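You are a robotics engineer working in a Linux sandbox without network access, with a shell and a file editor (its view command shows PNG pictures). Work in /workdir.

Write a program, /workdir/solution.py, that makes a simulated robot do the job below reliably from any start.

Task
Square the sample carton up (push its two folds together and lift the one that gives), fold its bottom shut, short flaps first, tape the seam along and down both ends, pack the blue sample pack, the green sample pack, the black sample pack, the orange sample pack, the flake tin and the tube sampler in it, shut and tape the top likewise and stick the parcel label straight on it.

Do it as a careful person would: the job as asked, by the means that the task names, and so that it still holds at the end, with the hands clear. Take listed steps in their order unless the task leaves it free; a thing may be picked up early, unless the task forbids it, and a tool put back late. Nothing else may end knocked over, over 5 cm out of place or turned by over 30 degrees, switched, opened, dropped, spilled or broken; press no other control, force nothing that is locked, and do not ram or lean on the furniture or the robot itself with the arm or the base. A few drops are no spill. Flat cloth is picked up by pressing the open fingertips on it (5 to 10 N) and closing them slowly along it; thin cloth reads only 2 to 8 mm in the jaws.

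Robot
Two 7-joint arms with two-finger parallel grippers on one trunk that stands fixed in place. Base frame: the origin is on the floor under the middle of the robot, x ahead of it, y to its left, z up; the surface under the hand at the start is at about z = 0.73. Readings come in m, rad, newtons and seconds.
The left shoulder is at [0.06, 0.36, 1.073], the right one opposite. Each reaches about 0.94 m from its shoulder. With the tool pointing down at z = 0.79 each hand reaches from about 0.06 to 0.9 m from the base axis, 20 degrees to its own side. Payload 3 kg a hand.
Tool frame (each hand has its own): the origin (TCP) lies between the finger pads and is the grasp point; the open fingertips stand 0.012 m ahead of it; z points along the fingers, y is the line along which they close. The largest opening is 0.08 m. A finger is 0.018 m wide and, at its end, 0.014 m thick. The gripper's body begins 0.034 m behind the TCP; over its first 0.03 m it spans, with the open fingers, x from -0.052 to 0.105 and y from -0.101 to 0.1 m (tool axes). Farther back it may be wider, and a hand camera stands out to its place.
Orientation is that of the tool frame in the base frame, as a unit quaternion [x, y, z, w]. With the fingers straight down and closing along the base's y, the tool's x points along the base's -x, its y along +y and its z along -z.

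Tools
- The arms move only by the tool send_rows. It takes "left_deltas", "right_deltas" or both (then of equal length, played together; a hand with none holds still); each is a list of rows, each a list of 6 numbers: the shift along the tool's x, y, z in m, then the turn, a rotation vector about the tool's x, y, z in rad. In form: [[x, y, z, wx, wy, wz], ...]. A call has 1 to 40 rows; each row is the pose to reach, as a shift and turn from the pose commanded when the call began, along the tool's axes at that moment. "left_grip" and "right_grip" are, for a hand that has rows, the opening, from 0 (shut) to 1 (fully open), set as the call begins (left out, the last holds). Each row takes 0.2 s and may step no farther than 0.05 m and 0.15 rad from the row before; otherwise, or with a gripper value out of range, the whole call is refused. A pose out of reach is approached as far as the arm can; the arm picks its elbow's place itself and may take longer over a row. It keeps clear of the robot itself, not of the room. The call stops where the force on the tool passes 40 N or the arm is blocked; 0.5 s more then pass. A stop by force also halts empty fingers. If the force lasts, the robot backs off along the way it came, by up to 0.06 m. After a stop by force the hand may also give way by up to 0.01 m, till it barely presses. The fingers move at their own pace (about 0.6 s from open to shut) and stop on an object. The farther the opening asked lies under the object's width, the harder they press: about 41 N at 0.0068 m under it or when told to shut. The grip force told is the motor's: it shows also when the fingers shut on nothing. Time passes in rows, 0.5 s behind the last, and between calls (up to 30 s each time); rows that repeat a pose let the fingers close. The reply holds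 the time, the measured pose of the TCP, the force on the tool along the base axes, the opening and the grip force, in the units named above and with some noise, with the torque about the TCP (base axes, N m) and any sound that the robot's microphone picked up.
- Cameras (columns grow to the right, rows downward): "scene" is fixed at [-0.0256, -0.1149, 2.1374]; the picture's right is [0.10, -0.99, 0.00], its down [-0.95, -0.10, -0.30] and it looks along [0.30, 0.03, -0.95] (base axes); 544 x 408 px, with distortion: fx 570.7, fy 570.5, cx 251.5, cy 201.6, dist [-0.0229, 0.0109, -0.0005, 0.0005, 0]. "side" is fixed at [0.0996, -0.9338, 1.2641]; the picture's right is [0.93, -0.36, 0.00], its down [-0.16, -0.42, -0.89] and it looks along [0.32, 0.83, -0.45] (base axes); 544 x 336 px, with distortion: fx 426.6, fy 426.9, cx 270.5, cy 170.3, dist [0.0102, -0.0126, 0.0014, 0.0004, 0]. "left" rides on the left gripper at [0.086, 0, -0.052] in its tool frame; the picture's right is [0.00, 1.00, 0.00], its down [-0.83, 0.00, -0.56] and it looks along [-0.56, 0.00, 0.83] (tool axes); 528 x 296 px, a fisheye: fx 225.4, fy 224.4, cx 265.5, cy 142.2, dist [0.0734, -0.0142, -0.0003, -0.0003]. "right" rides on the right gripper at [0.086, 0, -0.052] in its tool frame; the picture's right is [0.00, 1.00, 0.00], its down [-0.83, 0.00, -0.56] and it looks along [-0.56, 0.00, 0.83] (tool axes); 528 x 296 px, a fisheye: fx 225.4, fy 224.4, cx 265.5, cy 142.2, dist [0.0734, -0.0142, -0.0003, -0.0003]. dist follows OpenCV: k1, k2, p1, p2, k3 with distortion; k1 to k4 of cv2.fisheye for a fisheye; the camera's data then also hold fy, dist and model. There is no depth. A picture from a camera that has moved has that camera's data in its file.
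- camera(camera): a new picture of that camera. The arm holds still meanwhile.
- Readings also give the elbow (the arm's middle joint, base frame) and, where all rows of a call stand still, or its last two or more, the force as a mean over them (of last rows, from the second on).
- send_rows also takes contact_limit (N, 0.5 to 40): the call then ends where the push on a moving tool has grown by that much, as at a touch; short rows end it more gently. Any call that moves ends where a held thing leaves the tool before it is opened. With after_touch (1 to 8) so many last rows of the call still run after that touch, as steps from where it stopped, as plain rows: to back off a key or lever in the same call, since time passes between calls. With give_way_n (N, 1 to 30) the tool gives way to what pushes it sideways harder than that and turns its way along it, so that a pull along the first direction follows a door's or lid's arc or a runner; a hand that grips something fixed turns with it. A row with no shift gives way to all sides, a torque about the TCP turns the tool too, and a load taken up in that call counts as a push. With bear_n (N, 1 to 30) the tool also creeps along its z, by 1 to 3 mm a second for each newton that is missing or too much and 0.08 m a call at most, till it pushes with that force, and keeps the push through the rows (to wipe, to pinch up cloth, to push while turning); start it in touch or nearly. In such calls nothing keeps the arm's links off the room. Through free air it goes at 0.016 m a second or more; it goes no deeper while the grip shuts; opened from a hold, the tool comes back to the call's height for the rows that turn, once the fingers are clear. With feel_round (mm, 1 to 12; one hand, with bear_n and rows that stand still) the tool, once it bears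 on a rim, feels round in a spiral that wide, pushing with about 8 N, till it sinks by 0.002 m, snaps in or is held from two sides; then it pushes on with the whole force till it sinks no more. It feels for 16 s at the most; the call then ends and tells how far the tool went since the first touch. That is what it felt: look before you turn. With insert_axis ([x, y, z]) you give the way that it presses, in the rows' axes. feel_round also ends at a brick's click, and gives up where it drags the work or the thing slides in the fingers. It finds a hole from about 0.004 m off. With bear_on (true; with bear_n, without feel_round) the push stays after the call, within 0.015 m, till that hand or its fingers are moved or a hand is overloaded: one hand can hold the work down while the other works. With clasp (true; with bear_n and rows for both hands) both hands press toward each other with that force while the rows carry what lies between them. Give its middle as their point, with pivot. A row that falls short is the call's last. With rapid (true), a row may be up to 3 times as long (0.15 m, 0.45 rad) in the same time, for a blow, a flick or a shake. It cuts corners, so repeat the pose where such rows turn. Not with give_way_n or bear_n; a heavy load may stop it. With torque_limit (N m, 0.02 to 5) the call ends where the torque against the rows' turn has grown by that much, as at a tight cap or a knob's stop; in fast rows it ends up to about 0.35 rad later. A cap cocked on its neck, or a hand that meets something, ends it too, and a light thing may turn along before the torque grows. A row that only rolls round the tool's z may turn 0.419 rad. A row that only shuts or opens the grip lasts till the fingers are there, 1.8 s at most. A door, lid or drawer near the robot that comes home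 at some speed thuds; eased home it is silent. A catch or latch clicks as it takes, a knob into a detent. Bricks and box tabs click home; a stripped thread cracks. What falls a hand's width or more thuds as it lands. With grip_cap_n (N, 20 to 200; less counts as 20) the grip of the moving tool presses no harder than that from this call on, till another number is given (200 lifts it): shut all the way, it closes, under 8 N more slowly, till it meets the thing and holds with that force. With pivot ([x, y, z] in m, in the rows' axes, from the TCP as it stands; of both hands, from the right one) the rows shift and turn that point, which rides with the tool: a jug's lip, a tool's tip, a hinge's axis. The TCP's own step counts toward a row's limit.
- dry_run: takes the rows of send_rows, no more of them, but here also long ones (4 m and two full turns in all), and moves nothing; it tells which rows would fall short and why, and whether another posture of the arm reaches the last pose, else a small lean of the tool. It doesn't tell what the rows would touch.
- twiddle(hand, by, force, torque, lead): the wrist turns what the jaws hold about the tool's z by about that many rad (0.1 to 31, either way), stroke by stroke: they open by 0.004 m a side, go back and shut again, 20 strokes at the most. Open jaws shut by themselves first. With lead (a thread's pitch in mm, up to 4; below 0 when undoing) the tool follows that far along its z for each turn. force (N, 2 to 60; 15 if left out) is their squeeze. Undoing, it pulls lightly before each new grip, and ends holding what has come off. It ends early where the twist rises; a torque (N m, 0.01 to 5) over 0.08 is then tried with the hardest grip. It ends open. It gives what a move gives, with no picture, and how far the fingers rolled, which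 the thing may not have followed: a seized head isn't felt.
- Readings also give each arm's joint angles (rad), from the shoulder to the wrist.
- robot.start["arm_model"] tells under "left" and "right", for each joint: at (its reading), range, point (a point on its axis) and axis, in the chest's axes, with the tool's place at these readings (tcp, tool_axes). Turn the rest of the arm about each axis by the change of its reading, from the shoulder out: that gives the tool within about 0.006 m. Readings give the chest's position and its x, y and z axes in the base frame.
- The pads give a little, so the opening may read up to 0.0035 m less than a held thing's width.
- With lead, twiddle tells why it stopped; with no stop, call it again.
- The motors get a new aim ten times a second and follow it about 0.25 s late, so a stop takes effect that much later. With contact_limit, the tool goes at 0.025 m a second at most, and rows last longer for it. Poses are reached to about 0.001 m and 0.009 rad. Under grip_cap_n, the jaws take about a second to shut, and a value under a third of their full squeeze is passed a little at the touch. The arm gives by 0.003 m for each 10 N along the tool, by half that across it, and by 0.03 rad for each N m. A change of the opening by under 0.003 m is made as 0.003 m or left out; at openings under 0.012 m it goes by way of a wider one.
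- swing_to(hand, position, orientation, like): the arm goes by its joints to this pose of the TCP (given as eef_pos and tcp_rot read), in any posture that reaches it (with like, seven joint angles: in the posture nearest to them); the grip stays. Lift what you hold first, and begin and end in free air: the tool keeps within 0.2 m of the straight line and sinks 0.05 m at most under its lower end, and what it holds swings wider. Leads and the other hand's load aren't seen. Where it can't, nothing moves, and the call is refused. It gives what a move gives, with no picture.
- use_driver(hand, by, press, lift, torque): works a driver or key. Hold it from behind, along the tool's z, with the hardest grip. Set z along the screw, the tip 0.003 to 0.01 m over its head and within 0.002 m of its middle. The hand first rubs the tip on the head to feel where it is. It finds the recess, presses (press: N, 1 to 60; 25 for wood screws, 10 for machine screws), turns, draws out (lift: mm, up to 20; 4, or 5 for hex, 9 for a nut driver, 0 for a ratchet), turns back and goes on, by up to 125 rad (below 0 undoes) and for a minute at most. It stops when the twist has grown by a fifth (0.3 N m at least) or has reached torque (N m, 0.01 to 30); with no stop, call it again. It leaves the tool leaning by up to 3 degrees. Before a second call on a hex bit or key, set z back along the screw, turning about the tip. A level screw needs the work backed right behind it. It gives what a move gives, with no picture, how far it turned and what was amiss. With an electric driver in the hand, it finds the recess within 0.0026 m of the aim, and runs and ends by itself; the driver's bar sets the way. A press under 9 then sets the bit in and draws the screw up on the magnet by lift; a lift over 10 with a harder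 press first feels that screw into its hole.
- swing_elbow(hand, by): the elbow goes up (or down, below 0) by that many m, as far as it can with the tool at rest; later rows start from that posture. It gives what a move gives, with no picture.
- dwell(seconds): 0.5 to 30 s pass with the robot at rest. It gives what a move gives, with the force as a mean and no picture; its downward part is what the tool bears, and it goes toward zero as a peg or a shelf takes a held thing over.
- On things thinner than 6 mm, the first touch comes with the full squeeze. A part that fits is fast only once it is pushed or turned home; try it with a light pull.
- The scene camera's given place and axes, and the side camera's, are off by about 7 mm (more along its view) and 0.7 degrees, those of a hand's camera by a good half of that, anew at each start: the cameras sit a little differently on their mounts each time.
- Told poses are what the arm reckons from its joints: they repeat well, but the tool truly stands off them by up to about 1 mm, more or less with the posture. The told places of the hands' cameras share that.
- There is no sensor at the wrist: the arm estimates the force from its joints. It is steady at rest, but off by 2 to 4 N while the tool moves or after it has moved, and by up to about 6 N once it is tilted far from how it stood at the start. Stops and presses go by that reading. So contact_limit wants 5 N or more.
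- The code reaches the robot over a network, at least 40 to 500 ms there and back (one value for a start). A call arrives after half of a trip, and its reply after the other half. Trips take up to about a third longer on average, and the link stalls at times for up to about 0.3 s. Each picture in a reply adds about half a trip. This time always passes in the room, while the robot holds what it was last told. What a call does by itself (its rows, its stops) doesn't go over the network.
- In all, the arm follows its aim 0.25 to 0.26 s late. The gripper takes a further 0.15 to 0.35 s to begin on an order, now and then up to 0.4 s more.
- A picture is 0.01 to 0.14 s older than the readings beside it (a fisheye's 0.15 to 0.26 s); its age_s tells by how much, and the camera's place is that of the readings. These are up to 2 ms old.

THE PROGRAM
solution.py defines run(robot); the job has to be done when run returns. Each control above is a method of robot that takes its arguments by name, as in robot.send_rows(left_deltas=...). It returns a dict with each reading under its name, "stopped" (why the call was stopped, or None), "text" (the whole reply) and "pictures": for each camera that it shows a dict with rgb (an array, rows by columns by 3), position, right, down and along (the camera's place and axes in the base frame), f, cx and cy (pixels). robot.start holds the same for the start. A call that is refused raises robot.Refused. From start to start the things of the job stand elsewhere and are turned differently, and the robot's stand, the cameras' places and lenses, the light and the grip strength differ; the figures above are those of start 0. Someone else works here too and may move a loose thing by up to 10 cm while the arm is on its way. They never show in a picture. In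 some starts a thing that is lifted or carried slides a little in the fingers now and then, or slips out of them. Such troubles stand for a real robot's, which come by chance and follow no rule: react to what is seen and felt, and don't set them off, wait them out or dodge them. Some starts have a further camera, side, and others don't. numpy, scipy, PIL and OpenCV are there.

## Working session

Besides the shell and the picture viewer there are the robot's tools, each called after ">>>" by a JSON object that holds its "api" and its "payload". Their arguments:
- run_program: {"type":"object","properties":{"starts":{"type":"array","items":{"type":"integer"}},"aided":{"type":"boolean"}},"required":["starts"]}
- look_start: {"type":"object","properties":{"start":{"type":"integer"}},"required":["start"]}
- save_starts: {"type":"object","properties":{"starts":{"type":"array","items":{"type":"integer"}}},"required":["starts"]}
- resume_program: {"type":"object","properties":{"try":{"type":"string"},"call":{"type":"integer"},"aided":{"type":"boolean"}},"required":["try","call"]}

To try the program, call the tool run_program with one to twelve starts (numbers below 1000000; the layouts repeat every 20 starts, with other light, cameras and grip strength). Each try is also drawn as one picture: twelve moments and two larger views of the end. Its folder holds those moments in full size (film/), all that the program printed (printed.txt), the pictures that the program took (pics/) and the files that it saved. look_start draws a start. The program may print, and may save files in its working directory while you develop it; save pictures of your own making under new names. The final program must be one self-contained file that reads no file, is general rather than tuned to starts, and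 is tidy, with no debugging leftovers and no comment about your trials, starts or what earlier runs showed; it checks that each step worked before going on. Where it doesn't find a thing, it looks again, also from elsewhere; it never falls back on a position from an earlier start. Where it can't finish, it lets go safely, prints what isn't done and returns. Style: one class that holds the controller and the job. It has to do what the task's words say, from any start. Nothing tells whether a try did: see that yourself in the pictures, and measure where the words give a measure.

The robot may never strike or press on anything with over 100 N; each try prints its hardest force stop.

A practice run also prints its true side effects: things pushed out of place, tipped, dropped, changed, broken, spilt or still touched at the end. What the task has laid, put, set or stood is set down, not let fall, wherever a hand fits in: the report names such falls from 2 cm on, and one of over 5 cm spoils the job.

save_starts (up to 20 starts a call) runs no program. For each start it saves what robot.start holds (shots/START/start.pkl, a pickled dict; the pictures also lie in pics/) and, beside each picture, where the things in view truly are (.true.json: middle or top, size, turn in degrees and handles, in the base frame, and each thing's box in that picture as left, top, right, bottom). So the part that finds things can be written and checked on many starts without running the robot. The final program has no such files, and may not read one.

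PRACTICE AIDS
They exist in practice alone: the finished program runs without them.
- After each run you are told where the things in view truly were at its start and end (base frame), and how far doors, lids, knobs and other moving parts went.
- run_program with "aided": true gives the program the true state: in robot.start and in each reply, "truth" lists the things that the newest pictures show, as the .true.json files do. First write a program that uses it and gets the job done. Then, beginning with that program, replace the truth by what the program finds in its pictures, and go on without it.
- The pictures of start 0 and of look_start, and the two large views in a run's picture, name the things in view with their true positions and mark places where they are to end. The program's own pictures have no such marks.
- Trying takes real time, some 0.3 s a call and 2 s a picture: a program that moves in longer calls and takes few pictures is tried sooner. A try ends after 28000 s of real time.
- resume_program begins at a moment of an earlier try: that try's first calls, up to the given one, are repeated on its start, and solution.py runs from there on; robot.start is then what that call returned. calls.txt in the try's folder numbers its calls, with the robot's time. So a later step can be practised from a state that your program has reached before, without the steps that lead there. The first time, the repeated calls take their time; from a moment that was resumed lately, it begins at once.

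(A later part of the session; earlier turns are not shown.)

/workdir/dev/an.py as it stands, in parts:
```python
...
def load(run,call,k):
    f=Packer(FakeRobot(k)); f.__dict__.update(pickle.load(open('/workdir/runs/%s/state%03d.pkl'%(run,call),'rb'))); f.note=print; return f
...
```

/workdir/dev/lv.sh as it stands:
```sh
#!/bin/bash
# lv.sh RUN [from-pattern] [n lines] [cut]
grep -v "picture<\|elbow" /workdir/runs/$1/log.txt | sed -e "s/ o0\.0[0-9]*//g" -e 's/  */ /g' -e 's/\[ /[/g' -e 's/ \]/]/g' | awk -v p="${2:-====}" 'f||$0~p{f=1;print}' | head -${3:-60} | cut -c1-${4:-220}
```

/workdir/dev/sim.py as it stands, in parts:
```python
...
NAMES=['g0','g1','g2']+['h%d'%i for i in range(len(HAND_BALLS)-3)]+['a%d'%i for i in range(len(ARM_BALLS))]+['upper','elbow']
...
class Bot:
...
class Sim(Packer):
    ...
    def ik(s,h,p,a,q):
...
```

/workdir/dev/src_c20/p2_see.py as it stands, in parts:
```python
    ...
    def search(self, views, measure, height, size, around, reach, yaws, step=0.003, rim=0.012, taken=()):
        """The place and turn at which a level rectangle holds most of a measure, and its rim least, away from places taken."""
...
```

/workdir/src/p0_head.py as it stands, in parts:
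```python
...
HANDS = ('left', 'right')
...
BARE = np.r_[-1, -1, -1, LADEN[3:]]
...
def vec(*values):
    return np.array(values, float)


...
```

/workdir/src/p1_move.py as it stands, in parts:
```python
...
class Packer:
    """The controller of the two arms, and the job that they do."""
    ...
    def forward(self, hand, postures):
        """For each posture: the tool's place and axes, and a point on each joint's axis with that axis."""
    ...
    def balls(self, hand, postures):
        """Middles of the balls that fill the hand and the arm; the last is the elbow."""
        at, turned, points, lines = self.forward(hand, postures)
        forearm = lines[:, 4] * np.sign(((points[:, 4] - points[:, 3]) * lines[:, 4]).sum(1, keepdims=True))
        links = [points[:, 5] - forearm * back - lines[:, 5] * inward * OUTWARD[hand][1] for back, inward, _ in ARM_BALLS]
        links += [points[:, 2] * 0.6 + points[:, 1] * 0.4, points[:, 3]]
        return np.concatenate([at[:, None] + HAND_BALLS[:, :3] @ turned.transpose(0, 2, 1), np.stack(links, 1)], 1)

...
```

```bash
cd /workdir; cat > /tmp/a.py <<'E'
import sys,glob; sys.argv=['x']
exec(open('/workdir/dev/sim.py').read())
for d in sorted(glob.glob('/workdir/runs/08[34]*')):
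    log=open(d+'/log.txt').read(); m=re.search(r'==== 16 .*?==== end 16 .*? call (\d+)',log,re.S)
    if not m: continue
    s=Packer(Bot(0)); s.__dict__.update(pickle.load(open(d+'/state%03d.pkl'%int(m[1]),'rb')))
    f=open(d+'/ik.pkl','rb'); R=[]
    while 1:
        try: R.append(pickle.load(f))
        except EOFError: break
    L=re.findall(r'#(\d+) \d+s ((?:bear<)?fold_top) +(.*)',m[0])
    out=[]
    for n,w,t in L:
        P={h[0]:vec(*map(float,p.split())) for h,p in re.findall(r'([lr]) p\[(.*?)\]',t)}
        if len(P)<2 or int(n)<int(L[0][0])+7: continue
        q={}
        for h in HANDS:
            c=[(np.linalg.norm(s.forward(h,r[4][None])[0][0]-P[h[0]]),i) for i,r in enumerate(R) if r[0]==h]; q[h]=R[min(c)[1]][4]
        b={h:s.balls(h,q[h][None])[0] for h in HANDS}
        g=np.linalg.norm(b['left'][:,None]-b['right'][None],axis=2)-BARE-BARE[:,None]; i,j=np.unravel_index(g.argmin(),g.shape)
        F=[round(float(x.split()[-1])) for x in re.findall(r'F\[(.*?)\]',t)]
        out.append('%s %s-%s:%.0f %s%s'%(w[0],NAMES[i],NAMES[j],g.min()*1000,F,'!' if 'stopped' in t or 'leant' in t else ''))
    print(d[-3:],' | '.join(out))
E
python3 /tmp/a.py
```

```text
t40 f h16-a2:56 [20, 2] | f h12-h12:30 [20, 8] | b h12-h12:28 [19, 16] | f h16-a4:86 [2, 18] | f h12-h12:50 [17, 18] | f h12-h12:50 [17, 18] | f h16-elbow:113 [0, 2]
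t41 f a1-a1:116 [21, 0] | f a1-a1:19 [21, 7] | b a1-a1:18 [20, 16] | f a1-a1:108 [1, 17] | f a1-a1:48 [17, 16] | f a1-a1:48 [17, 17] | f h12-h12:177 [0, 2]
t42 f a1-a1:92 [20, 1] | f a1-a1:13 [20, 7] | b a1-a1:12 [20, 18] | f a1-a1:107 [0, 15] | f a1-a1:45 [17, 19] | f a1-a1:45 [17, 19] | f h12-h12:180 [0, -1]
t46 f a1-a1:83 [21, 1] | f a1-a1:20 [20, 8] | b a1-a1:18 [19, 19] | f a1-a1:111 [0, 18] | f a1-a1:37 [17, 19] | f a1-a1:37 [17, 18] | f a1-a1:167 [1, 0]
t71 f a1-a1:123 [21, 0] | f a1-a1:11 [21, 8] | b a1-a1:10 [20, 17] | f a1-a1:97 [0, 19]
t75 f a2-a0:54 [21, -2]
t76 f a1-a1:104 [20, 3] | f a1-a1:9 [19, 11] | b a1-a1:8 [19, 17] | f a1-a1:100 [0, 20] | f a1-a1:38 [18, 18] | f a1-a1:38 [18, 18] | f a1-a1:155 [1, 5]
t79 f a1-a1:127 [1, 21] | f a1-a1:13 [8, 20] | b a1-a1:12 [18, 20] | f a1-a1:96 [17, -1] | f a1-a1:44 [15, 19] | f a1-a1:44 [19, 18] | f a1-a1:176 [2, 0]
102 f a1-a1:92 [19, 3] | f a1-a1:24 [20, 10] | b a1-a1:24 [19, 19] | f a1-a1:115 [1, 16] | f a1-a1:32 [19, 20] | f a1-a1:32 [18, 19] | f a1-a1:170 [0, 0]
103 f a1-a1:112 [21, 0] | f h12-h12:31 [20, 6] | b h12-h12:29 [19, 18] | f a1-a1:131 [2, 18] | f h12-h12:49 [12, 18] | f h12-h12:49 [12, 18] | f h12-h12:178 [0, 0]
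104 f h12-h12:129 [20, 1] | f h12-h12:30 [19, 6] | b h12-h12:28 [20, 17] | f h15-a1:133 [1, 19] | f h12-h12:48 [15, 17] | f h12-h12:48 [15, 18] | f h12-h12:181 [0, -2]
105 f h16-a2:55 [20, 1] | f h12-h12:29 [20, 7] | b h12-h12:28 [18, 18] | f h16-a4:93 [1, 19] | f h12-h12:50 [18, 17] | f h12-h12:50 [18, 17] | f h16-elbow:112 [-1, 0]
108 f h12-h12:128 [21, 2] | f h12-h12:30 [20, 7] | b h12-h12:28 [19, 19] | f h15-a1:133 [-1, 19] | f h12-h12:49 [14, 18] | f h12-h12:49 [14, 18] | f h12-h12:180 [-2, 1]
109 f h16-a2:50 [20, 1] | f h12-h12:30 [20, 7] | b h12-h12:28 [19, 18] | f h16-a2:96 [-1, 18] | f h12-h12:50 [21, 17] | f h12-h12:50 [20, 17] | f h7-elbow:139 [-3, 0]
113 f a1-a1:118 [2, 21] | f a1-a1:7 [7, 20] | b a1-a1:7 [5, 19]!
114 f a1-a1:81 [21, 0] | f a1-a1:22 [21, 7] | b a1-a1:21 [20, 18] | f a1-a1:118 [1, 19] | f a1-a1:15 [16, 17] | f a1-a1:15 [16, 18] | f a1-a1:156 [-1, -1]
115 f a1-a1:121 [2, 18] | f a1-a1:10 [8, 20] | b a1-a1:10 [19, 19] | f a1-a1:98 [16, 0] | f a1-a1:39 [16, 19] | f a1-a1:39 [19, 20] | f a1-a1:162 [-1, -2]
117 f a1-a1:107 [20, -1] | f a1-a1:8 [21, 7]
118 f a1-a1:114 [21, 0] | f a1-a1:8 [21, 7] | b a1-a1:11 [20, 19] | f a1-a1:100 [2, 18] | f a1-a1:47 [18, 16] | f a1-a1:47 [18, 19] | f a1-a1:175 [-1, 0]
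```

```bash
cd /workdir; grep -n "TROUBLE taping the bottom" runs/084_start118/log.txt | head -1; dev/lv.sh 084_start118 "==== 6" 200 260 | grep -B7 -A16 "TROUBLE taping the bottom" | cut -c1-250; grep "picture<.*see_gun" runs/084_start118/log.txt | cut -c1-50 | head -8 | tr '\n' ' '
```

```text
323:TROUBLE taping the bottom stopped in row 14 (right hand): the held thing left the tool; the commanded pose is now the measured one
#159 331s roll<tape_seam l p[0.6335 0.0905 0.9284] F[-1.4 -2.1 21.1] r p[0.3317 0.0012 1.0126] F[3.2 -2.2 -1.8] g34 M[0.5 -0.18 0.06] 
 T c=[0.557,0.119,0.861],-170.0,90
#160 334s roll<tape_seam l p[0.6336 0.0905 0.9284] F[-2.2 -1.4 21.2] r p[0.3459 0.0033 1.1727] F[2.5 -1.7 -2.5] g34 M[0.22 -0.29 0.07] 
#161 336s stand_back<tape_seam l p[0.633 0.2902 1.0691] F[0.2 -2.6 -0.2] 
 T c=[0.556,0.12,0.861],-170.0,90 in=[0.571,0.039,0.906]
#162 339s glide<park<stand_back l p[0.4212 0.4998 1.0915] F[1.8 -2. 0.4] 
#164 344s glide<approach<put_gun_back r p[0.5718 -0.2495 1.1073] F[0.4 1.4 -0.6] g26 M[0.21 -0.21 -0.01] heard: thud / stopped in row 14 (right hand): the held thing left the tool; the commanded pose is now the measured one
TROUBLE taping the bottom stopped in row 14 (right hand): the held thing left the tool; the commanded pose is now the measured one
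#165 346s back_off<back_off l p[0.4195 0.5078 1.1671] F[0.9 -2.7 -0.6] 
#166 348s back_off<back_off r p[0.5729 -0.2574 1.1823] F[1.2 -0.1 -1.6] 
#167 349s glide<park<approach l p[0.4198 0.5 1.1001] F[-0.2 -1.3 1.9] 
#168 352s glide<approach<see_gun r p[0.5666 -0.2502 0.887] F[0.4 -0.9 0.2] 
 T bT=1
gun [0.614 -0.3108 -5.8546] 0.276 0.048
rank (180,) [1. 1. 1.]
#170 354s glide<approach<begin r p[0.4008 -0.2499 1.0768] F[2.3 0.2 -1.6] 
gun [0.4865 -0.3169 33.4023] 0.451 0.098
#172 356s glide<approach<see_gun r p[0.5653 -0.2495 0.8862] F[0.3 -1.2 -1.3] 
gun [0.6116 -0.3163 2.6632] 0.269 0.06
rank (180,) [1. 1. 1.]
#174 359s glide<approach<begin r p[0.4 -0.2512 1.0769] F[0.6 0.4 -1.6] 
gun [0.4871 -0.315 34.6877] 0.459 0.098
#176 361s glide<approach<see_gun r p[0.5655 -0.2502 0.8862] F[-0.4 -0.4 -0.4] 
gun [0.6198 -0.3117 7.0049] 0.276 0.062
#108 230s picture<see_gun<take_gun right  #117 242s picture<see_gun<take_gun right  #169 352s picture<see_gun<take_gun right  #171 354s picture<look<see_gun right  #173 356s picture<see_gun<take_gun right  #175 359s picture<look<see_gun right  #177 361s picture<see_gun<take_gun right  #179 363s picture<look<see_gun right  
```

```bash
cd /workdir && wc -l src/* && cat src/p0_head* src/p0b*
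```

```text
   264 src/p0_head.py
   317 src/p0b_ways.py
   299 src/p1_move.py
   178 src/p2_see.py
   117 src/p3_find.py
   316 src/p4_job.py
   245 src/p4b_tape.py
   178 src/p4c_pack.py
    69 src/p6_run.py
  1983 total
"""Set up, pack, tape and label the sample carton with two arms and their hand cameras."""
import re
from contextlib import suppress
from functools import partial
from itertools import pairwise, product
from operator import itemgetter

import cv2
import numpy as np
from scipy.spatial.transform import Rotation

X, Y, Z = np.eye(3)
HANDS = ('left', 'right')
OUTWARD = {'left': Y, 'right': -Y}
OTHER = {'left': 'right', 'right': 'left'}
SHOULDERS = {hand: (0.06, 0, 1.073) + OUTWARD[hand] * 0.36 for hand in HANDS}
SHOULDER_GIRTH = 0.135

# Sizes of the things of the job, in metres.
TABLE = 0.73
CLEAR = 1.08
LENGTH, WIDTH, WALL, FLAP, CARD = 0.23, 0.16, 0.101, 0.08, 0.0033
BOARD = (0.33, 0.22, 0.011)
FEEDER = 0.075
LABEL = (0.114, 0.076)
PACK = (0.103, 0.056, 0.023)

# The tape gun as it lies, from the middle of its handle (x forward, y toward its roll), and that point's height.
DISC, ROLLER, GRIP = np.array([[0.1305, 0.026, 0], [0.234, -0.033, 0], [0.062, 0, -0.002]])
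GUN_LEVEL = 0.759
SEAT = (GRIP, np.diag([-1.0, 1, -1]))

# Ways to shift the gun a little, the least first, where the hand does not fit over its handle.
GUN_SHIFTS = 0.01 * np.array(sorted(((x, y, 0) for x in range(5) for y in range(-2, 5) if np.hypot(x, y) <= 4), key=np.linalg.norm))

# Ways to shift one of the goods, the least first, where the fingers do not fit in beside it.
GOODS_SHIFTS = 0.006 * np.array(sorted(product(range(-8, 9), range(-8, 9), [0]), key=np.linalg.norm))

# Ways to shift the standing carton as it is turned round, the least first.
CARTON_SHIFTS = 0.025 * np.array(sorted(product(range(-3, 4), range(-3, 4), [0]), key=np.linalg.norm))

# Heights over the table: the rim of the carton standing on its flaps and on its bottom, and where it is clasped.
HIGH_RIM, LOW_RIM, CLASP = 0.1815, 0.104, 0.121
BITE = 0.012

# What is known of the carton: x, y, its turn and its corner's angle; once it stands, also its upper flaps' angles and its rim's height.
CORNER, LONG, SHORT, RIM = 3, slice(4, 8, 2), slice(5, 8, 2), 8

# Ways to slide the flat carton, the shortest first; where the fingers go at its folds, and its outline.
SLIDES = sorted(product(np.r_[-0.05:0.02:0.005, 0.02:0.09:0.02], np.arange(-6, 7) * 0.015, range(-30, 31, 10)),
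                key=lambda slide: np.linalg.norm(np.multiply(slide, (1, 1, 0.002))))
FINGER_ROOM = np.r_[np.linspace((-0.137, -0.045, 0), (-0.137, 0.045, 0), 9), np.linspace((0.298, -0.016, 0), (0.298, 0.016, 0), 4)]
FLAT_ROOM = np.array([*FINGER_ROOM, *product(np.linspace(-0.112, 0.262, 20), np.linspace(-0.13, 0.13, 9), [0])])

# Round the standing carton: its walls, and the tips of its spread flaps.
FOOTPRINT = np.array([*product(np.linspace(-0.118, 0.118, 9), np.linspace(-0.083, 0.083, 7), [0])])
WINGS = np.array([*product((-0.115, 0.115), (-0.15, 0.15), [0]), *product((-0.185, 0.185), (-0.08, 0.08), [0])])

# Ways to lean on the carton: the turn from the seam, the lean and the camera's side.
FAR_END_HOLDS = [(180, 12, 1), (180, 12, -1), (180, 0, 1), (180, 0, -1), (180, 25, -1)]
NEAR_END_HOLDS = list(product((90, 45), (25,), (1, -1)))
FOLDS = list(product((-1, 1), (1, -1), HANDS))
ENDS = {'far end', 'near end'}
LEGS = ENDS | {'seam', 'cut'}
LABEL_ROLLS, LABEL_ASIDE, LAYS = (0, 15, 30, 40), 0.04, list(product((1, -1), (-1, 1)))
PINCHES = list(product(HANDS[::-1], (0, 25, -25), (1, -1)))

# Colours as log(red / green), log(blue / green) and log(green), taken from those of the table top.
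CARD_HUE, WHITE_HUE = (0.32, -0.19), (0.16, 0.06)
PAINTS = {'table': (0, 0, -0.1), 'card': (0.35, -0.17, 0), 'shaded card': (0.35, -0.1, -1), 'white': (0.18, 0.09, 0.55),
          'blue': (-0.13, 0.56, -0.3), 'green': (-0.36, -0.1, 0), 'black': (0.18, 0.14, -0.75), 'orange': (0.75, -0.55, 0),
          'wine': (0.88, 0.14, -0.5)}

# The goods: name, size, the paint that marks each besides white, the least share of its top in this paint, and how far it is squeezed.
GOODS = (*((f'{paint} sample pack', PACK, paint, 0.25, 0.0035) for paint in ('blue', 'green', 'black', 'orange')),
         ('flake tin', (0.08, 0.056, 0.024), 'white', 0.7, 0.0035), ('tube sampler', (0.106, 0.045, 0.033), 'wine', 0.12, 0.002))

# Tool frame: the fingertips' lead over the TCP, the wrist's distance behind it, the hand camera's place and line of sight.
TIP, WRIST = 0.012, 0.207
EYE, SIGHT = np.array([0.086, 0.0, -0.052]), np.array([-0.56, 0.0, 0.828])

# Balls that fill the held gun and the hand (place in the tool frame, radius) and the forearm (back from the wrist, inward, radius).
HAND_BALLS = np.array([[-0.08, 0.026, 0, 0.06], [-0.175, -0.02, 0, 0.04], [0.1, 0, 0, 0.02]]
                      + [[0, y, -0.057, 0.023] for y in np.linspace(-0.08, 0.08, 7)]
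                      + [[0, y, -0.085, 0.028] for y in np.linspace(-0.072, 0.072, 5)]
                      + [[-0.033, 0, -0.066, 0.022], [0.092, 0, -0.069, 0.022], [0, 0, -0.14, 0.048], [0, 0, -0.19, 0.05],
                         [0, 0, -0.24, 0.052]])
ARM_BALLS = np.array([[0, 0, 0.062], [0, 0.075, 0.052], [0.07, 0.085, 0.05], [0.13, 0.06, 0.055], [0.2, 0.02, 0.085],
                      [0.28, 0, 0.085]])
LADEN = np.r_[HAND_BALLS[:, 3], ARM_BALLS[:, 2], 0.07, 0.095]
BARE = np.r_[-1, -1, -1, LADEN[3:]]
BOWS = np.array([0 * Z, Z, -X, X, Y, -Y, Z - X, Z + X, -1.5 * X]) * 0.15
SEEDS = np.array([[0, 0.2, 0, 2.2, twist, 1, roll] for twist in (-1.5, 0, 1.5) for roll in (-2.6, -0.8, 1)])


def vec(*values):
    return np.array(values, float)


def unit(v):
    return v / np.linalg.norm(v, axis=-1, keepdims=True)


def heading(degrees):
    return vec(np.cos(np.radians(degrees)), np.sin(np.radians(degrees)), 0)


def wrap(angle, period=360):
    return (angle + period / 2) % period - period / 2


def spin(axis, degrees):
    return Rotation.from_rotvec(unit(axis) * np.radians(degrees)).as_matrix()


def rotvec(matrix):
    return Rotation.from_matrix(matrix).as_rotvec()


def frame(z, x):
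    """Axes with the given z, and x as near to the given one as can be."""
    z = unit(z)
    x = unit(x - z * (x @ z))
    return np.column_stack([x, np.cross(z, x), z])


def lean(toward, degrees, camera):
    """A tool that points down, its wrist leaning to one side, its camera on the given side."""
    angle = np.radians(degrees)
    return frame(-Z * np.cos(angle) - toward * np.sin(angle), camera)


def at_tips(point, axes):
    return point - axes[:, 2] * TIP, axes


def shifted(pose, shift):
    return pose[0] + shift, pose[1]


def carried(pose, pivot, turn, shift):
    """A pose that is turned about a point and then shifted."""
    return pivot + shift + turn @ (pose[0] - pivot), turn @ pose[1]


def raised(hand, pose, *heights):
    """Poses so much higher, and so much farther out that the wrist keeps its distance from the shoulder."""
    way = []
    for height in heights:
        wrist = pose[0] + Z * height - pose[1][:, 2] * WRIST - SHOULDERS[hand]
        lack = np.sqrt(max(0.325 ** 2 - wrist[2] ** 2, 0)) - np.hypot(*wrist[:2])
        way.append(shifted(pose, Z * height + unit(wrist * (1, 1, 0)) * np.clip(lack, 0, max(height, 0) / 2)))
    return way


def filled(plan, step, turn):
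    """A plan with so many poses put in between that no hand steps or turns by more than given."""
    rows = {hand: [] for hand in plan}
    for starts, ends in pairwise(zip(*plan.values())):
        legs = [(end[0] - start[0], rotvec(end[1] @ start[1].T)) for start, end in zip(starts, ends)]
        count = 1 + int(max(max(np.linalg.norm(shift) / step, np.linalg.norm(twist) / turn) for shift, twist in legs))
        for hand, start, (shift, twist) in zip(plan, starts, legs):
            rows[hand] += [carried(start, start[0], Rotation.from_rotvec(twist * part).as_matrix(), shift * part)
                           for part in np.arange(1, count + 1) / count]
    return rows


def portion(plan, first, last=None):
    return {hand: way[first:last] for hand, way in plan.items()}


def joined(*plans):
    return {hand: [pose for plan in plans for pose in plan[hand]] for hand in plans[0]}


def viewpoint(target, azimuth, tilt, distance):
    """A hand whose camera looks at the target from one side; at a tilt of -34 it looks straight down."""
    axes = lean(heading(azimuth), tilt, heading(azimuth))
    return target - axes @ (SIGHT * distance + EYE), axes


def axes_at(place, height):
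    """The point at a height over a place (x, y, turn), and the directions along and across it."""
    return vec(*place[:2], TABLE + height), heading(place[2]), heading(place[2] + 90)


def placed(points, place):
    """Points round a thing that lies at a place, just so high over the table that they meet what stands on it."""
    return vec(*place[:2], TABLE + 0.024) + points @ spin(Z, -place[2])


def block(middle, axes, size):
    """A box as five rows: its middle, its three axes and its half sizes."""
    return np.array([middle, *axes, np.asarray(size) / 2])


def level_block(x, y, yaw, foot, size):
    along = heading(yaw)
    return block(vec(x, y, foot + size[2] / 2), (along, np.cross(Z, along), Z), size)


def carton_blocks(middle, along, across, up, corner, upper, lower):
    """The walls and flaps of the carton. Flap angles go round from the long side at -across."""
    slant = along * np.cos(np.radians(corner)) + across * np.sin(np.radians(corner))
    square = across * np.cos(np.radians(corner)) - along * np.sin(np.radians(corner))
    sides = ((along, -across, -slant * WIDTH, LENGTH), (slant, -square, along * LENGTH, WIDTH),
             (along, across, slant * WIDTH, LENGTH), (slant, square, -along * LENGTH, WIDTH))
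    blocks = []
    for (run, out, offset, length), *angles in zip(sides, upper, lower):
        centre = middle + offset / 2
        blocks.append(block(centre + out * CARD / 2, (run, out, up), (length + CARD, CARD, WALL)))
        hinge = WALL / 2 - (CARD if length == WIDTH else 0)
        for end, angle in zip((up, -up), np.radians(angles)):
            reach = end * np.cos(angle) - out * np.sin(angle)
            face = out * np.cos(angle) + end * np.sin(angle)
            blocks.append(block(centre + end * hinge + reach * FLAP / 2 + face * CARD / 2,
                                (run, face, reach), (length - CARD, CARD, FLAP)))
    return np.array(blocks)


def carton_shape(x, y, yaw, corner, *standing):
    """The carton lying on its long wall, whose middle is at x, y, or standing there."""
    along, across, angle = heading(yaw), heading(yaw + 90), np.radians(corner)
    if standing:
        *flaps, rim = standing
        return carton_blocks(vec(x, y, TABLE + rim - WALL / 2), along, across, Z, corner, flaps, [90 * (rim < WALL + FLAP / 2)] * 4)
    middle = vec(x, y, TABLE + CARD) + (along * np.cos(angle) + Z * np.sin(angle)) * WIDTH / 2
    return carton_blocks(middle, along, Z, across, corner, [0] * 4, [0] * 4)


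def flat_blocks(foot, size):
    """The shape of a box of this size that lies at x, y with some turn."""
    return lambda x, y, yaw: level_block(x, y, yaw, foot, size)[None]


def gun_blocks(x, y, yaw):
    """The red parts of the tape gun as it lies: its handle, and the disc at x, y on its roll."""
    handle = vec(x, y, 0) - spin(Z, yaw) @ (DISC - (0.007, 0, 0))
    return np.array([level_block(*handle[:2], yaw, GUN_LEVEL - 0.013, (0.1265, 0.0217, 0.026))]
                    + [level_block(x, y, turn, GUN_LEVEL + 0.021, (0.07, 0.0139, 0.002)) for turn in np.arange(8) * 22.5])


def leaflet_blocks(x, y, yaw, depth=0.002):
    """The leaflet, which leans back from its foot at x, y, and so much of the room behind it."""
    up = Z * np.cos(np.radians(27)) + heading(yaw) * np.sin(np.radians(27))
    back = np.cross(heading(yaw + 90), up)
    return block(vec(x, y, TABLE) + up * 0.1485 + back * depth / 2, (heading(yaw + 90), back, up), (0.42, depth, 0.297))[None]


def distances(points, blocks):
    """How far each point is from the nearest of the blocks."""
    beyond = np.abs(np.einsum('bij,...bj->...bi', blocks[:, 1:4], points[..., None, :] - blocks[:, 0])) - blocks[:, 4]
    return np.linalg.norm(np.maximum(beyond, 0), axis=-1).min(-1)


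def meets(eye, rays, blocks):
    """Which of the rays from the eye meet any of the blocks."""
    start = np.einsum('bij,bj->bi', blocks[:, 1:4], eye - blocks[:, 0])
    step = np.einsum('bij,nj->nbi', blocks[:, 1:4], rays) + 1e-12
    one, other = (-blocks[:, 4] - start) / step, (blocks[:, 4] - start) / step
    enter, leave = np.minimum(one, other).max(2), np.maximum(one, other).min(2)
    return ((enter < leave) & (leave > 0)).any(1)


def slid(lying, ahead, aside, turn):
    """The flat carton when its middle is shifted along its own axes, and it is turned about that."""
    shift = spin(Z, lying[2]) @ (WIDTH / 2 + ahead, aside, 0) - heading(lying[2] + turn) * WIDTH / 2
    return lying + (*shift[:2], turn, 0)


def drag_plan(lying, goal, turn):
    """Both hands come down on the flat carton, on a line that is turned so far from its length, and slide it to the goal."""
    def hands(place, *heights):
        top = vec(*place[:2], TABLE + 0.012) + heading(place[2]) * WIDTH / 2
        return astride(top, heading(place[2] + turn), [(0.1, height, 5) for height in heights])

    return joined(hands(lying, 0.1 + WIDTH * np.sin(np.radians(lying[CORNER])), 0.008), *(hands(place, 0.008) for place in np.linspace(lying, goal, 4)[1:]), hands(goal, 0.06))


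def squaring_plan(lying, pusher, tilt):
    """One hand stands at the fold that stays. The other pushes the fold that gives, and lifts it on its arc.

    Both lean a little at first, to push on the layers of card that make the carton open. Later the steep wall
    rolls on the body of the hand that stands, which rises with it and moves the carton on. In the last two poses
    that hand takes over on the upper wall, leaning away from the other arm.
    """
    root, along, across = axes_at(lying, 0)
    angles = np.array([lying[CORNER]] * 3 + [angle for angle in (10, 20, 30, 40, 50, 60, 70, 80, 86, 92) if angle > lying[CORNER] + 3])
    sine, cosine = np.sin(np.radians(angles)), np.cos(np.radians(angles))
    hinge = np.maximum(0.008, 0.052 + CARD * sine - 0.075 * cosine)
    stop, over = -LENGTH / 2 - 0.005 - hinge[0], np.r_[0.025, 0.002, 0 * angles[2:]]
    press = np.r_[0, 0, np.interp(angles[2:], (2, 10, 30, 65, 93), (0.01, 0.009, 0.002, 0.004, 0.003))]
    aheads = stop + hinge + LENGTH + WIDTH * cosine + 0.009 + CARD * sine - press + np.r_[0.0105, 0.0105, 0 * angles[2:]]
    heights = WIDTH * sine - np.interp(angles, (70, 92), (0, 0.003)) + over
    lifts, parts = np.maximum(0.075 * sine - 0.061, 0) + over + 0.001, np.interp(angles, (20, 45), (1, 0))
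    pushing = [at_tips(root + along * ahead + Z * height, spin(across, -11 * part) @ lean(across, tilt * part, along))
               for ahead, height, part in zip(aheads, heights, parts)]
< truncated lines 309-318 >
... for reach, height, tilt in points]


def astride(rim, out, points, apart=0):
    """Both hands at facing sides. Where one is behind the other, they lean apart by up to so many degrees."""
    return {hand: beside(rim, out * side, points, -apart * out[0]) for hand, side in zip(HANDS, (1, -1))}


def spreading(half):
    """Points that bend a flap outward from within, and the one to leave by."""
    steps = ((-0.025, 0.11), (-0.025, 0.062), (0.01, 0.055), (0.035, 0.04), (0.05, 0.02), (0.055, 0), (0.05, -0.01))
    return [(half + reach, height, 20) for reach, height in steps], [(half + 0.05, 0.13, 20)]


def closing(half, outside, tilt):
    """Points that push a flap upright from outside and then fold it flat."""
    points = [(half + outside, 0.12, 5)] + [(half + reach, np.interp(reach, (0.035, 0.06, 0.088), (0.062, 0.05, 0.03)), 5)
                                            for reach in np.minimum(outside, (0.088, 0.06, 0.035))]
    for angle, radius in ((0, 0.061), (15, 0.06), (30, 0.06), (45, 0.053), (60, 0.045), (75, 0.045), (94, 0.045)):
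        sine, cosine = np.sin(np.radians(angle)), np.cos(np.radians(angle))
        points.append((half - radius * sine + 0.013 * cosine, 0.004 + radius * cosine + 0.006 * sine, np.clip(angle, 5, tilt)))
    return points


# Works of both hands astride the carton: at which flaps, their opening, their points and the points to leave by.
SPREAD_LONG, SPREAD_SHORT = (LONG, 0.048, *spreading(WIDTH / 2)), (SHORT, 0.048, *spreading(LENGTH / 2))
FOLD_SHORT = (SHORT, 0.048, closing(LENGTH / 2, 0.028, 15) + [(0.074, -0.034, 15)], [(0.08, 0.02, 15), (0.15, 0.13, 10)])
FOLD_LONG = (LONG, 0, closing(WIDTH / 2, 0.088, 30), [(0.05, 0.05, 30), (0.1, 0.14, 30)])

# The works by which the carton is slid: they press on its long flaps, where these are spread or else on top.
OPEN_HOLDS = [(LONG, 0.048, [(0.13, height, 10) for height in (0.1, 0.05, -0.01)], [(0.13, 0.1, 10)])]
TOP_HOLDS = [(SHORT, 0.072, [(0.085, height, 15) for height in (0.12, 0.065, 0.009, 0.006, 0.004, 0.002)], [(0.085, 0.1, 15)]),
             (LONG, 0.08, [(0.09, 0.12, 20), (0.068, 0.055, 20), (0.054, 0.018, 20), *((0.051, height, 20) for height in (0.008, 0.005, 0.003))],
              [(0.06, 0.06, 20), (0.1, 0.13, 20)])]


def work_plan(rim, places, work, flip):
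    """Both hands do a work on the carton at the first place, slide it through the others, and leave it."""
    flaps, opening, points, leave = work
    stages = [(places[0], points), *((place, points[-1:]) for place in places[1:]), (places[-1], leave)]
    return joined(*(astride(vec(*place[:2], TABLE + rim), heading(place[2] + flip + 90 * (flaps is LONG)), points, 0 if opening else 10)
                    for place, points in stages))


def work_plans(rim, places, *works):
    return [work_plan(rim, places, work, flip) for work in works for flip in (0, 180)]


def slide_places(start, goal):
    return np.linspace(start[:3], (*goal[:2], start[2] + wrap(goal[2] - start[2], 180)), 5)


def long_flap_stages(rim, along, across, end, side, holder):
    """One hand, open, comes down on both short flaps while the other still keeps its own down by the hinge.

    That holder is tilted, to bear on the stack with the tin and spare the tube. The other hand then shuts the long
    flap that faces it, and the holder the one on its own side.
    Each stage is a hand, its way, its opening, the length of its steps and the force with which it then bears.
    """
    axes = spin(across, 8.5) @ lean(across * side, 15, across * side)
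    along, across, helper = along * end, across * side, OTHER[holder]
    closers = [beside(rim, out, closing(WIDTH / 2, 0.088, 30)) for out in (across, -across)]
    hold = [at_tips(rim + along * ahead + across * 0.036 + Z * height, axes)
            for ahead, height in ((0.03, 0.11), (0.014, 0.068), (0.01, 0.03), (0.002, -0.008))]
    return [(helper, beside(rim - across * 0.02, -along, [(0.085, 0.014, 35), (0.098, 0.009, 40), (0.098, 0.005, 40)]), 0.048, 0.006, 0),
            (holder, beside(rim, along, [(0.095, 0.06, 15), (0.11, 0.12, 0)]) + hold[:2], 0.08, 0.04, 0),
            (holder, hold[2:], 0.08, 0.008, 20),
            (helper, beside(rim, -along, [(0.13, 0.07, 40), (0.19, 0.12, 20)])
             + beside(rim, unit(-along - across), [(0.22, 0.12, 10)]) + closers[1][:2], 0.048, 0.04, 0),
            (helper, closers[1][2:], 0.048, 0.008, 18),
            (holder, [shifted(hold[-1], across * 0.04 + Z * 0.09)] + closers[0][:2], 0.048, 0.03, 0),
            (holder, closers[0][2:], 0.048, 0.008, 0)]


def short_flap_plan(rim, along, end, holder):
    return astride(rim, along * end * OUTWARD[holder][1], closing(LENGTH / 2, 0.088, 15) + [(0.074, -0.004, 15)])


def folding_plan(rim, along, across, end, side, holder):
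    """The chief poses of both hands as they shut the top."""
    plan = {hand: way[:2] + way[5::3] for hand, way in short_flap_plan(rim, along, end, holder).items()}
    poses = {hand: way[-1] for hand, way in plan.items()}
    for hand, way, _, step, _ in long_flap_stages(rim, along, across, end, side, holder):
        for poses[hand] in way[::-3][::-1] if step < 0.02 else way:
            plan = {each: plan[each] + [pose] for each, pose in poses.items()}
    return joined(plan, astride(rim, across * side * OUTWARD[holder][1], FOLD_LONG[3]))


def pressing(point, toward, tilt, camera):
    """A hand that comes down to press on a point, leaning to one side, with its camera on that side (1) or not (-1)."""
    return [at_tips(point + Z * height, lean(toward, tilt, toward * camera)) for height in (0.1, 0.008)]


def gun_grip(place, seat=SEAT):
    """The hand on the tape gun that lies with its disc at x, y and some turn."""
    turn = spin(Z, place[2])
    return vec(*place[:2], GUN_LEVEL) + turn @ (seat[0] - DISC), turn @ seat[1]


def gun_taking(place):
    """The hand comes down behind the gun's roll and moves up to it, where it bears the gun's weight best."""
    return [shifted(gun_grip(place), Z * height - heading(place[2]) * back) for height, back in ((0.042, 0.009), (0, 0.009), (0, 0))]


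def gun_nip(place, pitch, height=0):
    """The fingertips on just the top of the gun's handle, the hand leaning forward."""
    forward = heading(place[2])
    return at_tips(gun_grip(place)[0] - forward * 0.02 + Z * (0.007 + height), lean(forward, pitch, -forward))


def stroke(rim, along, points, seat=SEAT):
    """The right hand with the tape gun: the roller's place along the seam, its height over the rim, the gun's pitch."""
    way = []
    for ahead, height, pitch in points:
        gun = spin(np.cross(Z, along), pitch) @ np.column_stack([along, Z, np.cross(along, Z)])
        way.append((rim + along * ahead + Z * height + gun @ (seat[0] - ROLLER), gun @ seat[1]))
    return way


def rolling(*contacts):
    """Points of a stroke at which the roller presses on the carton. The wrist gives mostly across the gun."""
    points = []
    for ahead, height, normal, pitch, force in contacts:
        out, soft = heading(normal)[:2], heading(80 - pitch)[:2]
        points.append((*vec(ahead, height) + out * (0.0125 - 0.00025 * force) - soft * (soft @ out) * 0.00115 * force, pitch))
    return points


END = LENGTH / 2 + CARD
FAR_END = [(0.15, 0.1, 85), (0.152, -0.058, 90)] + rolling(
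    (END, -0.058, 0, 90, 9), (END, -0.004, 0, 89, 9), (END - 0.001, 0, 30, 87, 8), (END - 0.003, 0.002, 60, 85, 10),
    (END - 0.005, CARD, 90, 82, 12), (0.085, CARD, 90, 77, 13))
SEAM = rolling((0.02, CARD, 90, 57, 14), (-0.09, CARD, 90, 46, 13))
NEAR_EDGE = rolling((0.005 - END, CARD, 90, 44, 11), (0.003 - END, 0.002, 120, 43, 4)) + [(-0.134, 0.003, 43)]
CUT = rolling(*((-END, -0.056, 180, pitch, 8) for pitch in (38, 47, 50, 53, 56)))
GUN_AWAY = [(-0.15, -0.05, 48), (-0.155, 0.1, 55)]


def near_end(pitch):
    return [(-0.136, -0.008, pitch + 4)] + rolling((-END, -0.008, 180, pitch + 4, 10), (-END, -0.056, 180, pitch, 12.5))


def whole_stroke(rim, along, pitch):
    return {'right': stroke(rim, along, [*FAR_END[:2], FAR_END[-1], *near_end(pitch)[::2], CUT[2], *GUN_AWAY])}


def leaving(pose, away):
    """The left hand rises off the carton and goes aside."""
    return [shifted(pose, shift) for shift in (Z * 0.03, Z * 0.08 + away * 0.08, Z * 0.15 + Y * 0.2)]


def far_end_plan(rim, along, turn, tilt, camera):
    """The left hand comes down on the near end and leaves again, while the gun goes up the far end."""
    high, low = pressing(rim - along * 0.075, spin(Z, turn) @ along, tilt, camera)
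    return {'left': [high, low, low, low, *leaving(low, np.cross(Z, along) - along * 0.7)[1:]],
            'right': stroke(rim, along, itemgetter(0, 1, 4, 7, 7, 7)(FAR_END))}


def near_end_plan(rim, along, pitch, turn, tilt, camera):
    """The left hand comes down on the far end and leaves again, while the gun goes down the near end."""
    high, low = pressing(rim + along * 0.07 + np.cross(Z, along) * 0.035, spin(Z, turn) @ along, tilt, camera)
    return {'left': [high, low, low, low, *leaving(low, np.cross(Z, along))[1:]],
            'right': stroke(rim, along, [SEAM[-1], SEAM[-1], near_end(pitch)[-1], CUT[2], GUN_AWAY[1], GUN_AWAY[1]])}


def clasp_pose(point, out, up, tilt):
    """A hand whose open fingertips stand on the wall that faces out, leaning about their edge toward up."""
    axes = frame(-out * np.cos(np.radians(tilt)) - up * np.sin(np.radians(tilt)), -up)
    edge = 0.009 * np.sign(tilt)
    return point + up * edge - axes @ vec(-edge, 0, TIP), axes


def turn_over_plan(foot, out):
    """Both hands clasp the carton between its long walls, the left at out, and roll it over."""
    steps = [(0, CLASP + 0.1, 0.04), (0, CLASP, 0.025), (0, CLASP, 0.008), (0, CLASP, 0)]
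    for angle in range(0, 181, 15):
        cosine, sine = np.cos(np.radians(angle)), np.sin(np.radians(angle))
        lowest = max(CLASP * cosine, (CLASP - WALL - FLAP) * cosine) + END * sine
        steps.append((angle, max(lowest + 0.02, 0.19 * min(angle, 180 - angle, 60) / 60), 0))
    steps += [(180, WALL + FLAP + CARD - CLASP + lift, gap) for lift, gap in ((0, 0), (0, 0.025), (0.16, 0.04))]
    return {hand: [clasp_pose(foot + Z * height + out * (WIDTH / 2 + CARD + gap) * side, out * side, spin(out, angle) @ Z,
                              np.interp(angle, (30, 150), (10, -13)))
                   for angle, height, gap in steps] for hand, side in zip(HANDS, (1, -1))}


def stand_up_plan(lying, goal, hand, slant, camera, flip=0):
    """A hand pinches the lying carton by its upper bottom flap, tips it upright and sets it down at the goal."""
    run, foot = heading(lying[2]), vec(*goal[:2], TABLE)
    axis, corner = np.cross(Z, run), np.radians(lying[3])
    middle = vec(*lying[:2], TABLE + CARD) + (run * np.cos(corner) + Z * np.sin(corner)) * WIDTH / 2
    tip = 2 * middle - vec(*lying[:2], TABLE + CARD / 2) - axis * (WALL / 2 + FLAP)
    pinch = (tip + axis * 0.013, frame(spin(Z, slant) @ axis, run * camera))
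    yaw = wrap(goal[2] - lying[2] + flip)
    way = [shifted(pinch, -axis * 0.035 + Z * 0.1), shifted(pinch, -axis * 0.035), pinch]
    for tipped, height, part in ((0, 0.11, 0), (30, 0.17, 0), (60, 0.19, 0.2), (90, 0.18, 0.5), (90, 0.16, 1), (90, 0.1315, 1)):
        place = middle + (foot - middle) * part
        way.append(carried(pinch, middle, spin(Z, yaw * part) @ spin(run, -tipped), vec(*place[:2], TABLE + height) - middle))
    return {hand: way}


def gripping(point, camera):
    """A hand over one of the goods, its camera raised so far that it clears the carton's wall later."""
    return at_tips(point, lean(-camera, 20, camera))


def packing_way(place, index, side):
    """A hand lowers one of the goods on its stack, leaning so that it clears that end of the carton.

    The two stacks grow by turns. Over the second the hand leans less, to clear the first.
    """
    (_, width, height), second, (foot, along, across) = GOODS[index][1], index % 2, axes_at(place, 0)
    out, camera, level = along * (1 - 2 * second), across * side, 2 * CARD + PACK[2] * (index // 2)
    tilt = spin(np.cross(out, Z), 20 if second else 24)
    edge = foot + camera * 0.004 + out * ((0.039 if second else 0.045) - width / 2) + Z * (level + 0.002)
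    pose = carried(gripping(edge + out * width / 2 + Z * (height - BITE), camera), edge, tilt, 0)
    return [shifted(pose, -out * aside + Z * lift) for aside, lift in ((0.018, 0.22 - level), (0.012, 0.06), (0.005, 0.02), (0, 0))]


def label_pinch(place, roll):
    """The right hand slips a finger under the label's free end and lifts that end; shut, it then peels the label off."""
    forward = heading(place[2])
    end = vec(*place[:2], TABLE + FEEDER) - forward * LABEL[0] / 2
    axes = lean(-forward, 35, np.cross(Z, forward)) @ spin(Y, roll)
    steps = ((0, -0.05, 0.08), (0.002, 0, 0.0265), (0.0224, 0, -0.0025), (0.027, 0, 0.018), (0.028, 0, 0.04), (0.03, 0, 0.07), (0.06, 0, 0.17))
    return {'right': [at_tips(end + spin(Z, place[2]) @ step, axes) for step in steps]}


def label_arc(place, roll, end, side):
    """The right hand sets the hanging label's far end down on the carton, beside the seam, and swings the rest about it."""
    top, along, across = axes_at(place, LOW_RIM + CARD)
    spot, along = top + across * side * LABEL_ASIDE, along * end
    axes = lean(-along, 20, np.cross(Z, along)) @ spin(Y, roll)
    end = spot + along * LABEL[0] / 2 + (Z * 0.94 - along * 0.34) * 0.02
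    steps = ((76, 0.1), (76, 0.02), (76, -0.002), (62, -0.001), (48, -0.001), (34, -0.001), (20, -0.001), (8, -0.001), (0, -0.002))
    return {'right': [at_tips(end + spin(np.cross(Z, along), angle) @ along * -0.076 + Z * lift, axes) for angle, lift in steps]}


# Stages of the job at a place of the carton: each is a list of plans, of which one has to be within reach.

def work_stages(rim, works, place):
    for work in works:
        yield work_plans(rim, [place], work)


def bottom_stages(lying, pinches, place):
    yield from work_stages(HIGH_RIM, (FOLD_SHORT, SPREAD_LONG, FOLD_LONG), place)
    yield [stand_up_plan(lying, place, *pinch) for pinch in pinches]


def taping_stages(height, pitch, place):
    rim, along, _ = axes_at(place, height)
    yield [whole_stroke(rim, along, pitch)]
    yield [far_end_plan(rim, along, *hold) for hold in FAR_END_HOLDS]
    yield [near_end_plan(rim, along, pitch, *hold) for hold in NEAR_END_HOLDS]


def turning_stages(place):
    foot, _, across = axes_at(place, 0)
    yield [{hand: way[:2] + way[4:-3:2] + way[-3:] for hand, way in turn_over_plan(foot, across * np.sign(across[1])).items()}]
    yield work_plans(LOW_RIM, [place], SPREAD_LONG)


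def packing_stages(place):
    for index in (0, 1):
        yield [{'left': packing_way(place, index, side)} for side in (1, -1)]


def top_stages(place):
    yield [folding_plan(*axes_at(place, LOW_RIM), *fold) for fold in FOLDS]


def label_stages(roll, place):
    yield [label_arc(place, roll, *lay) for lay in LAYS]
```

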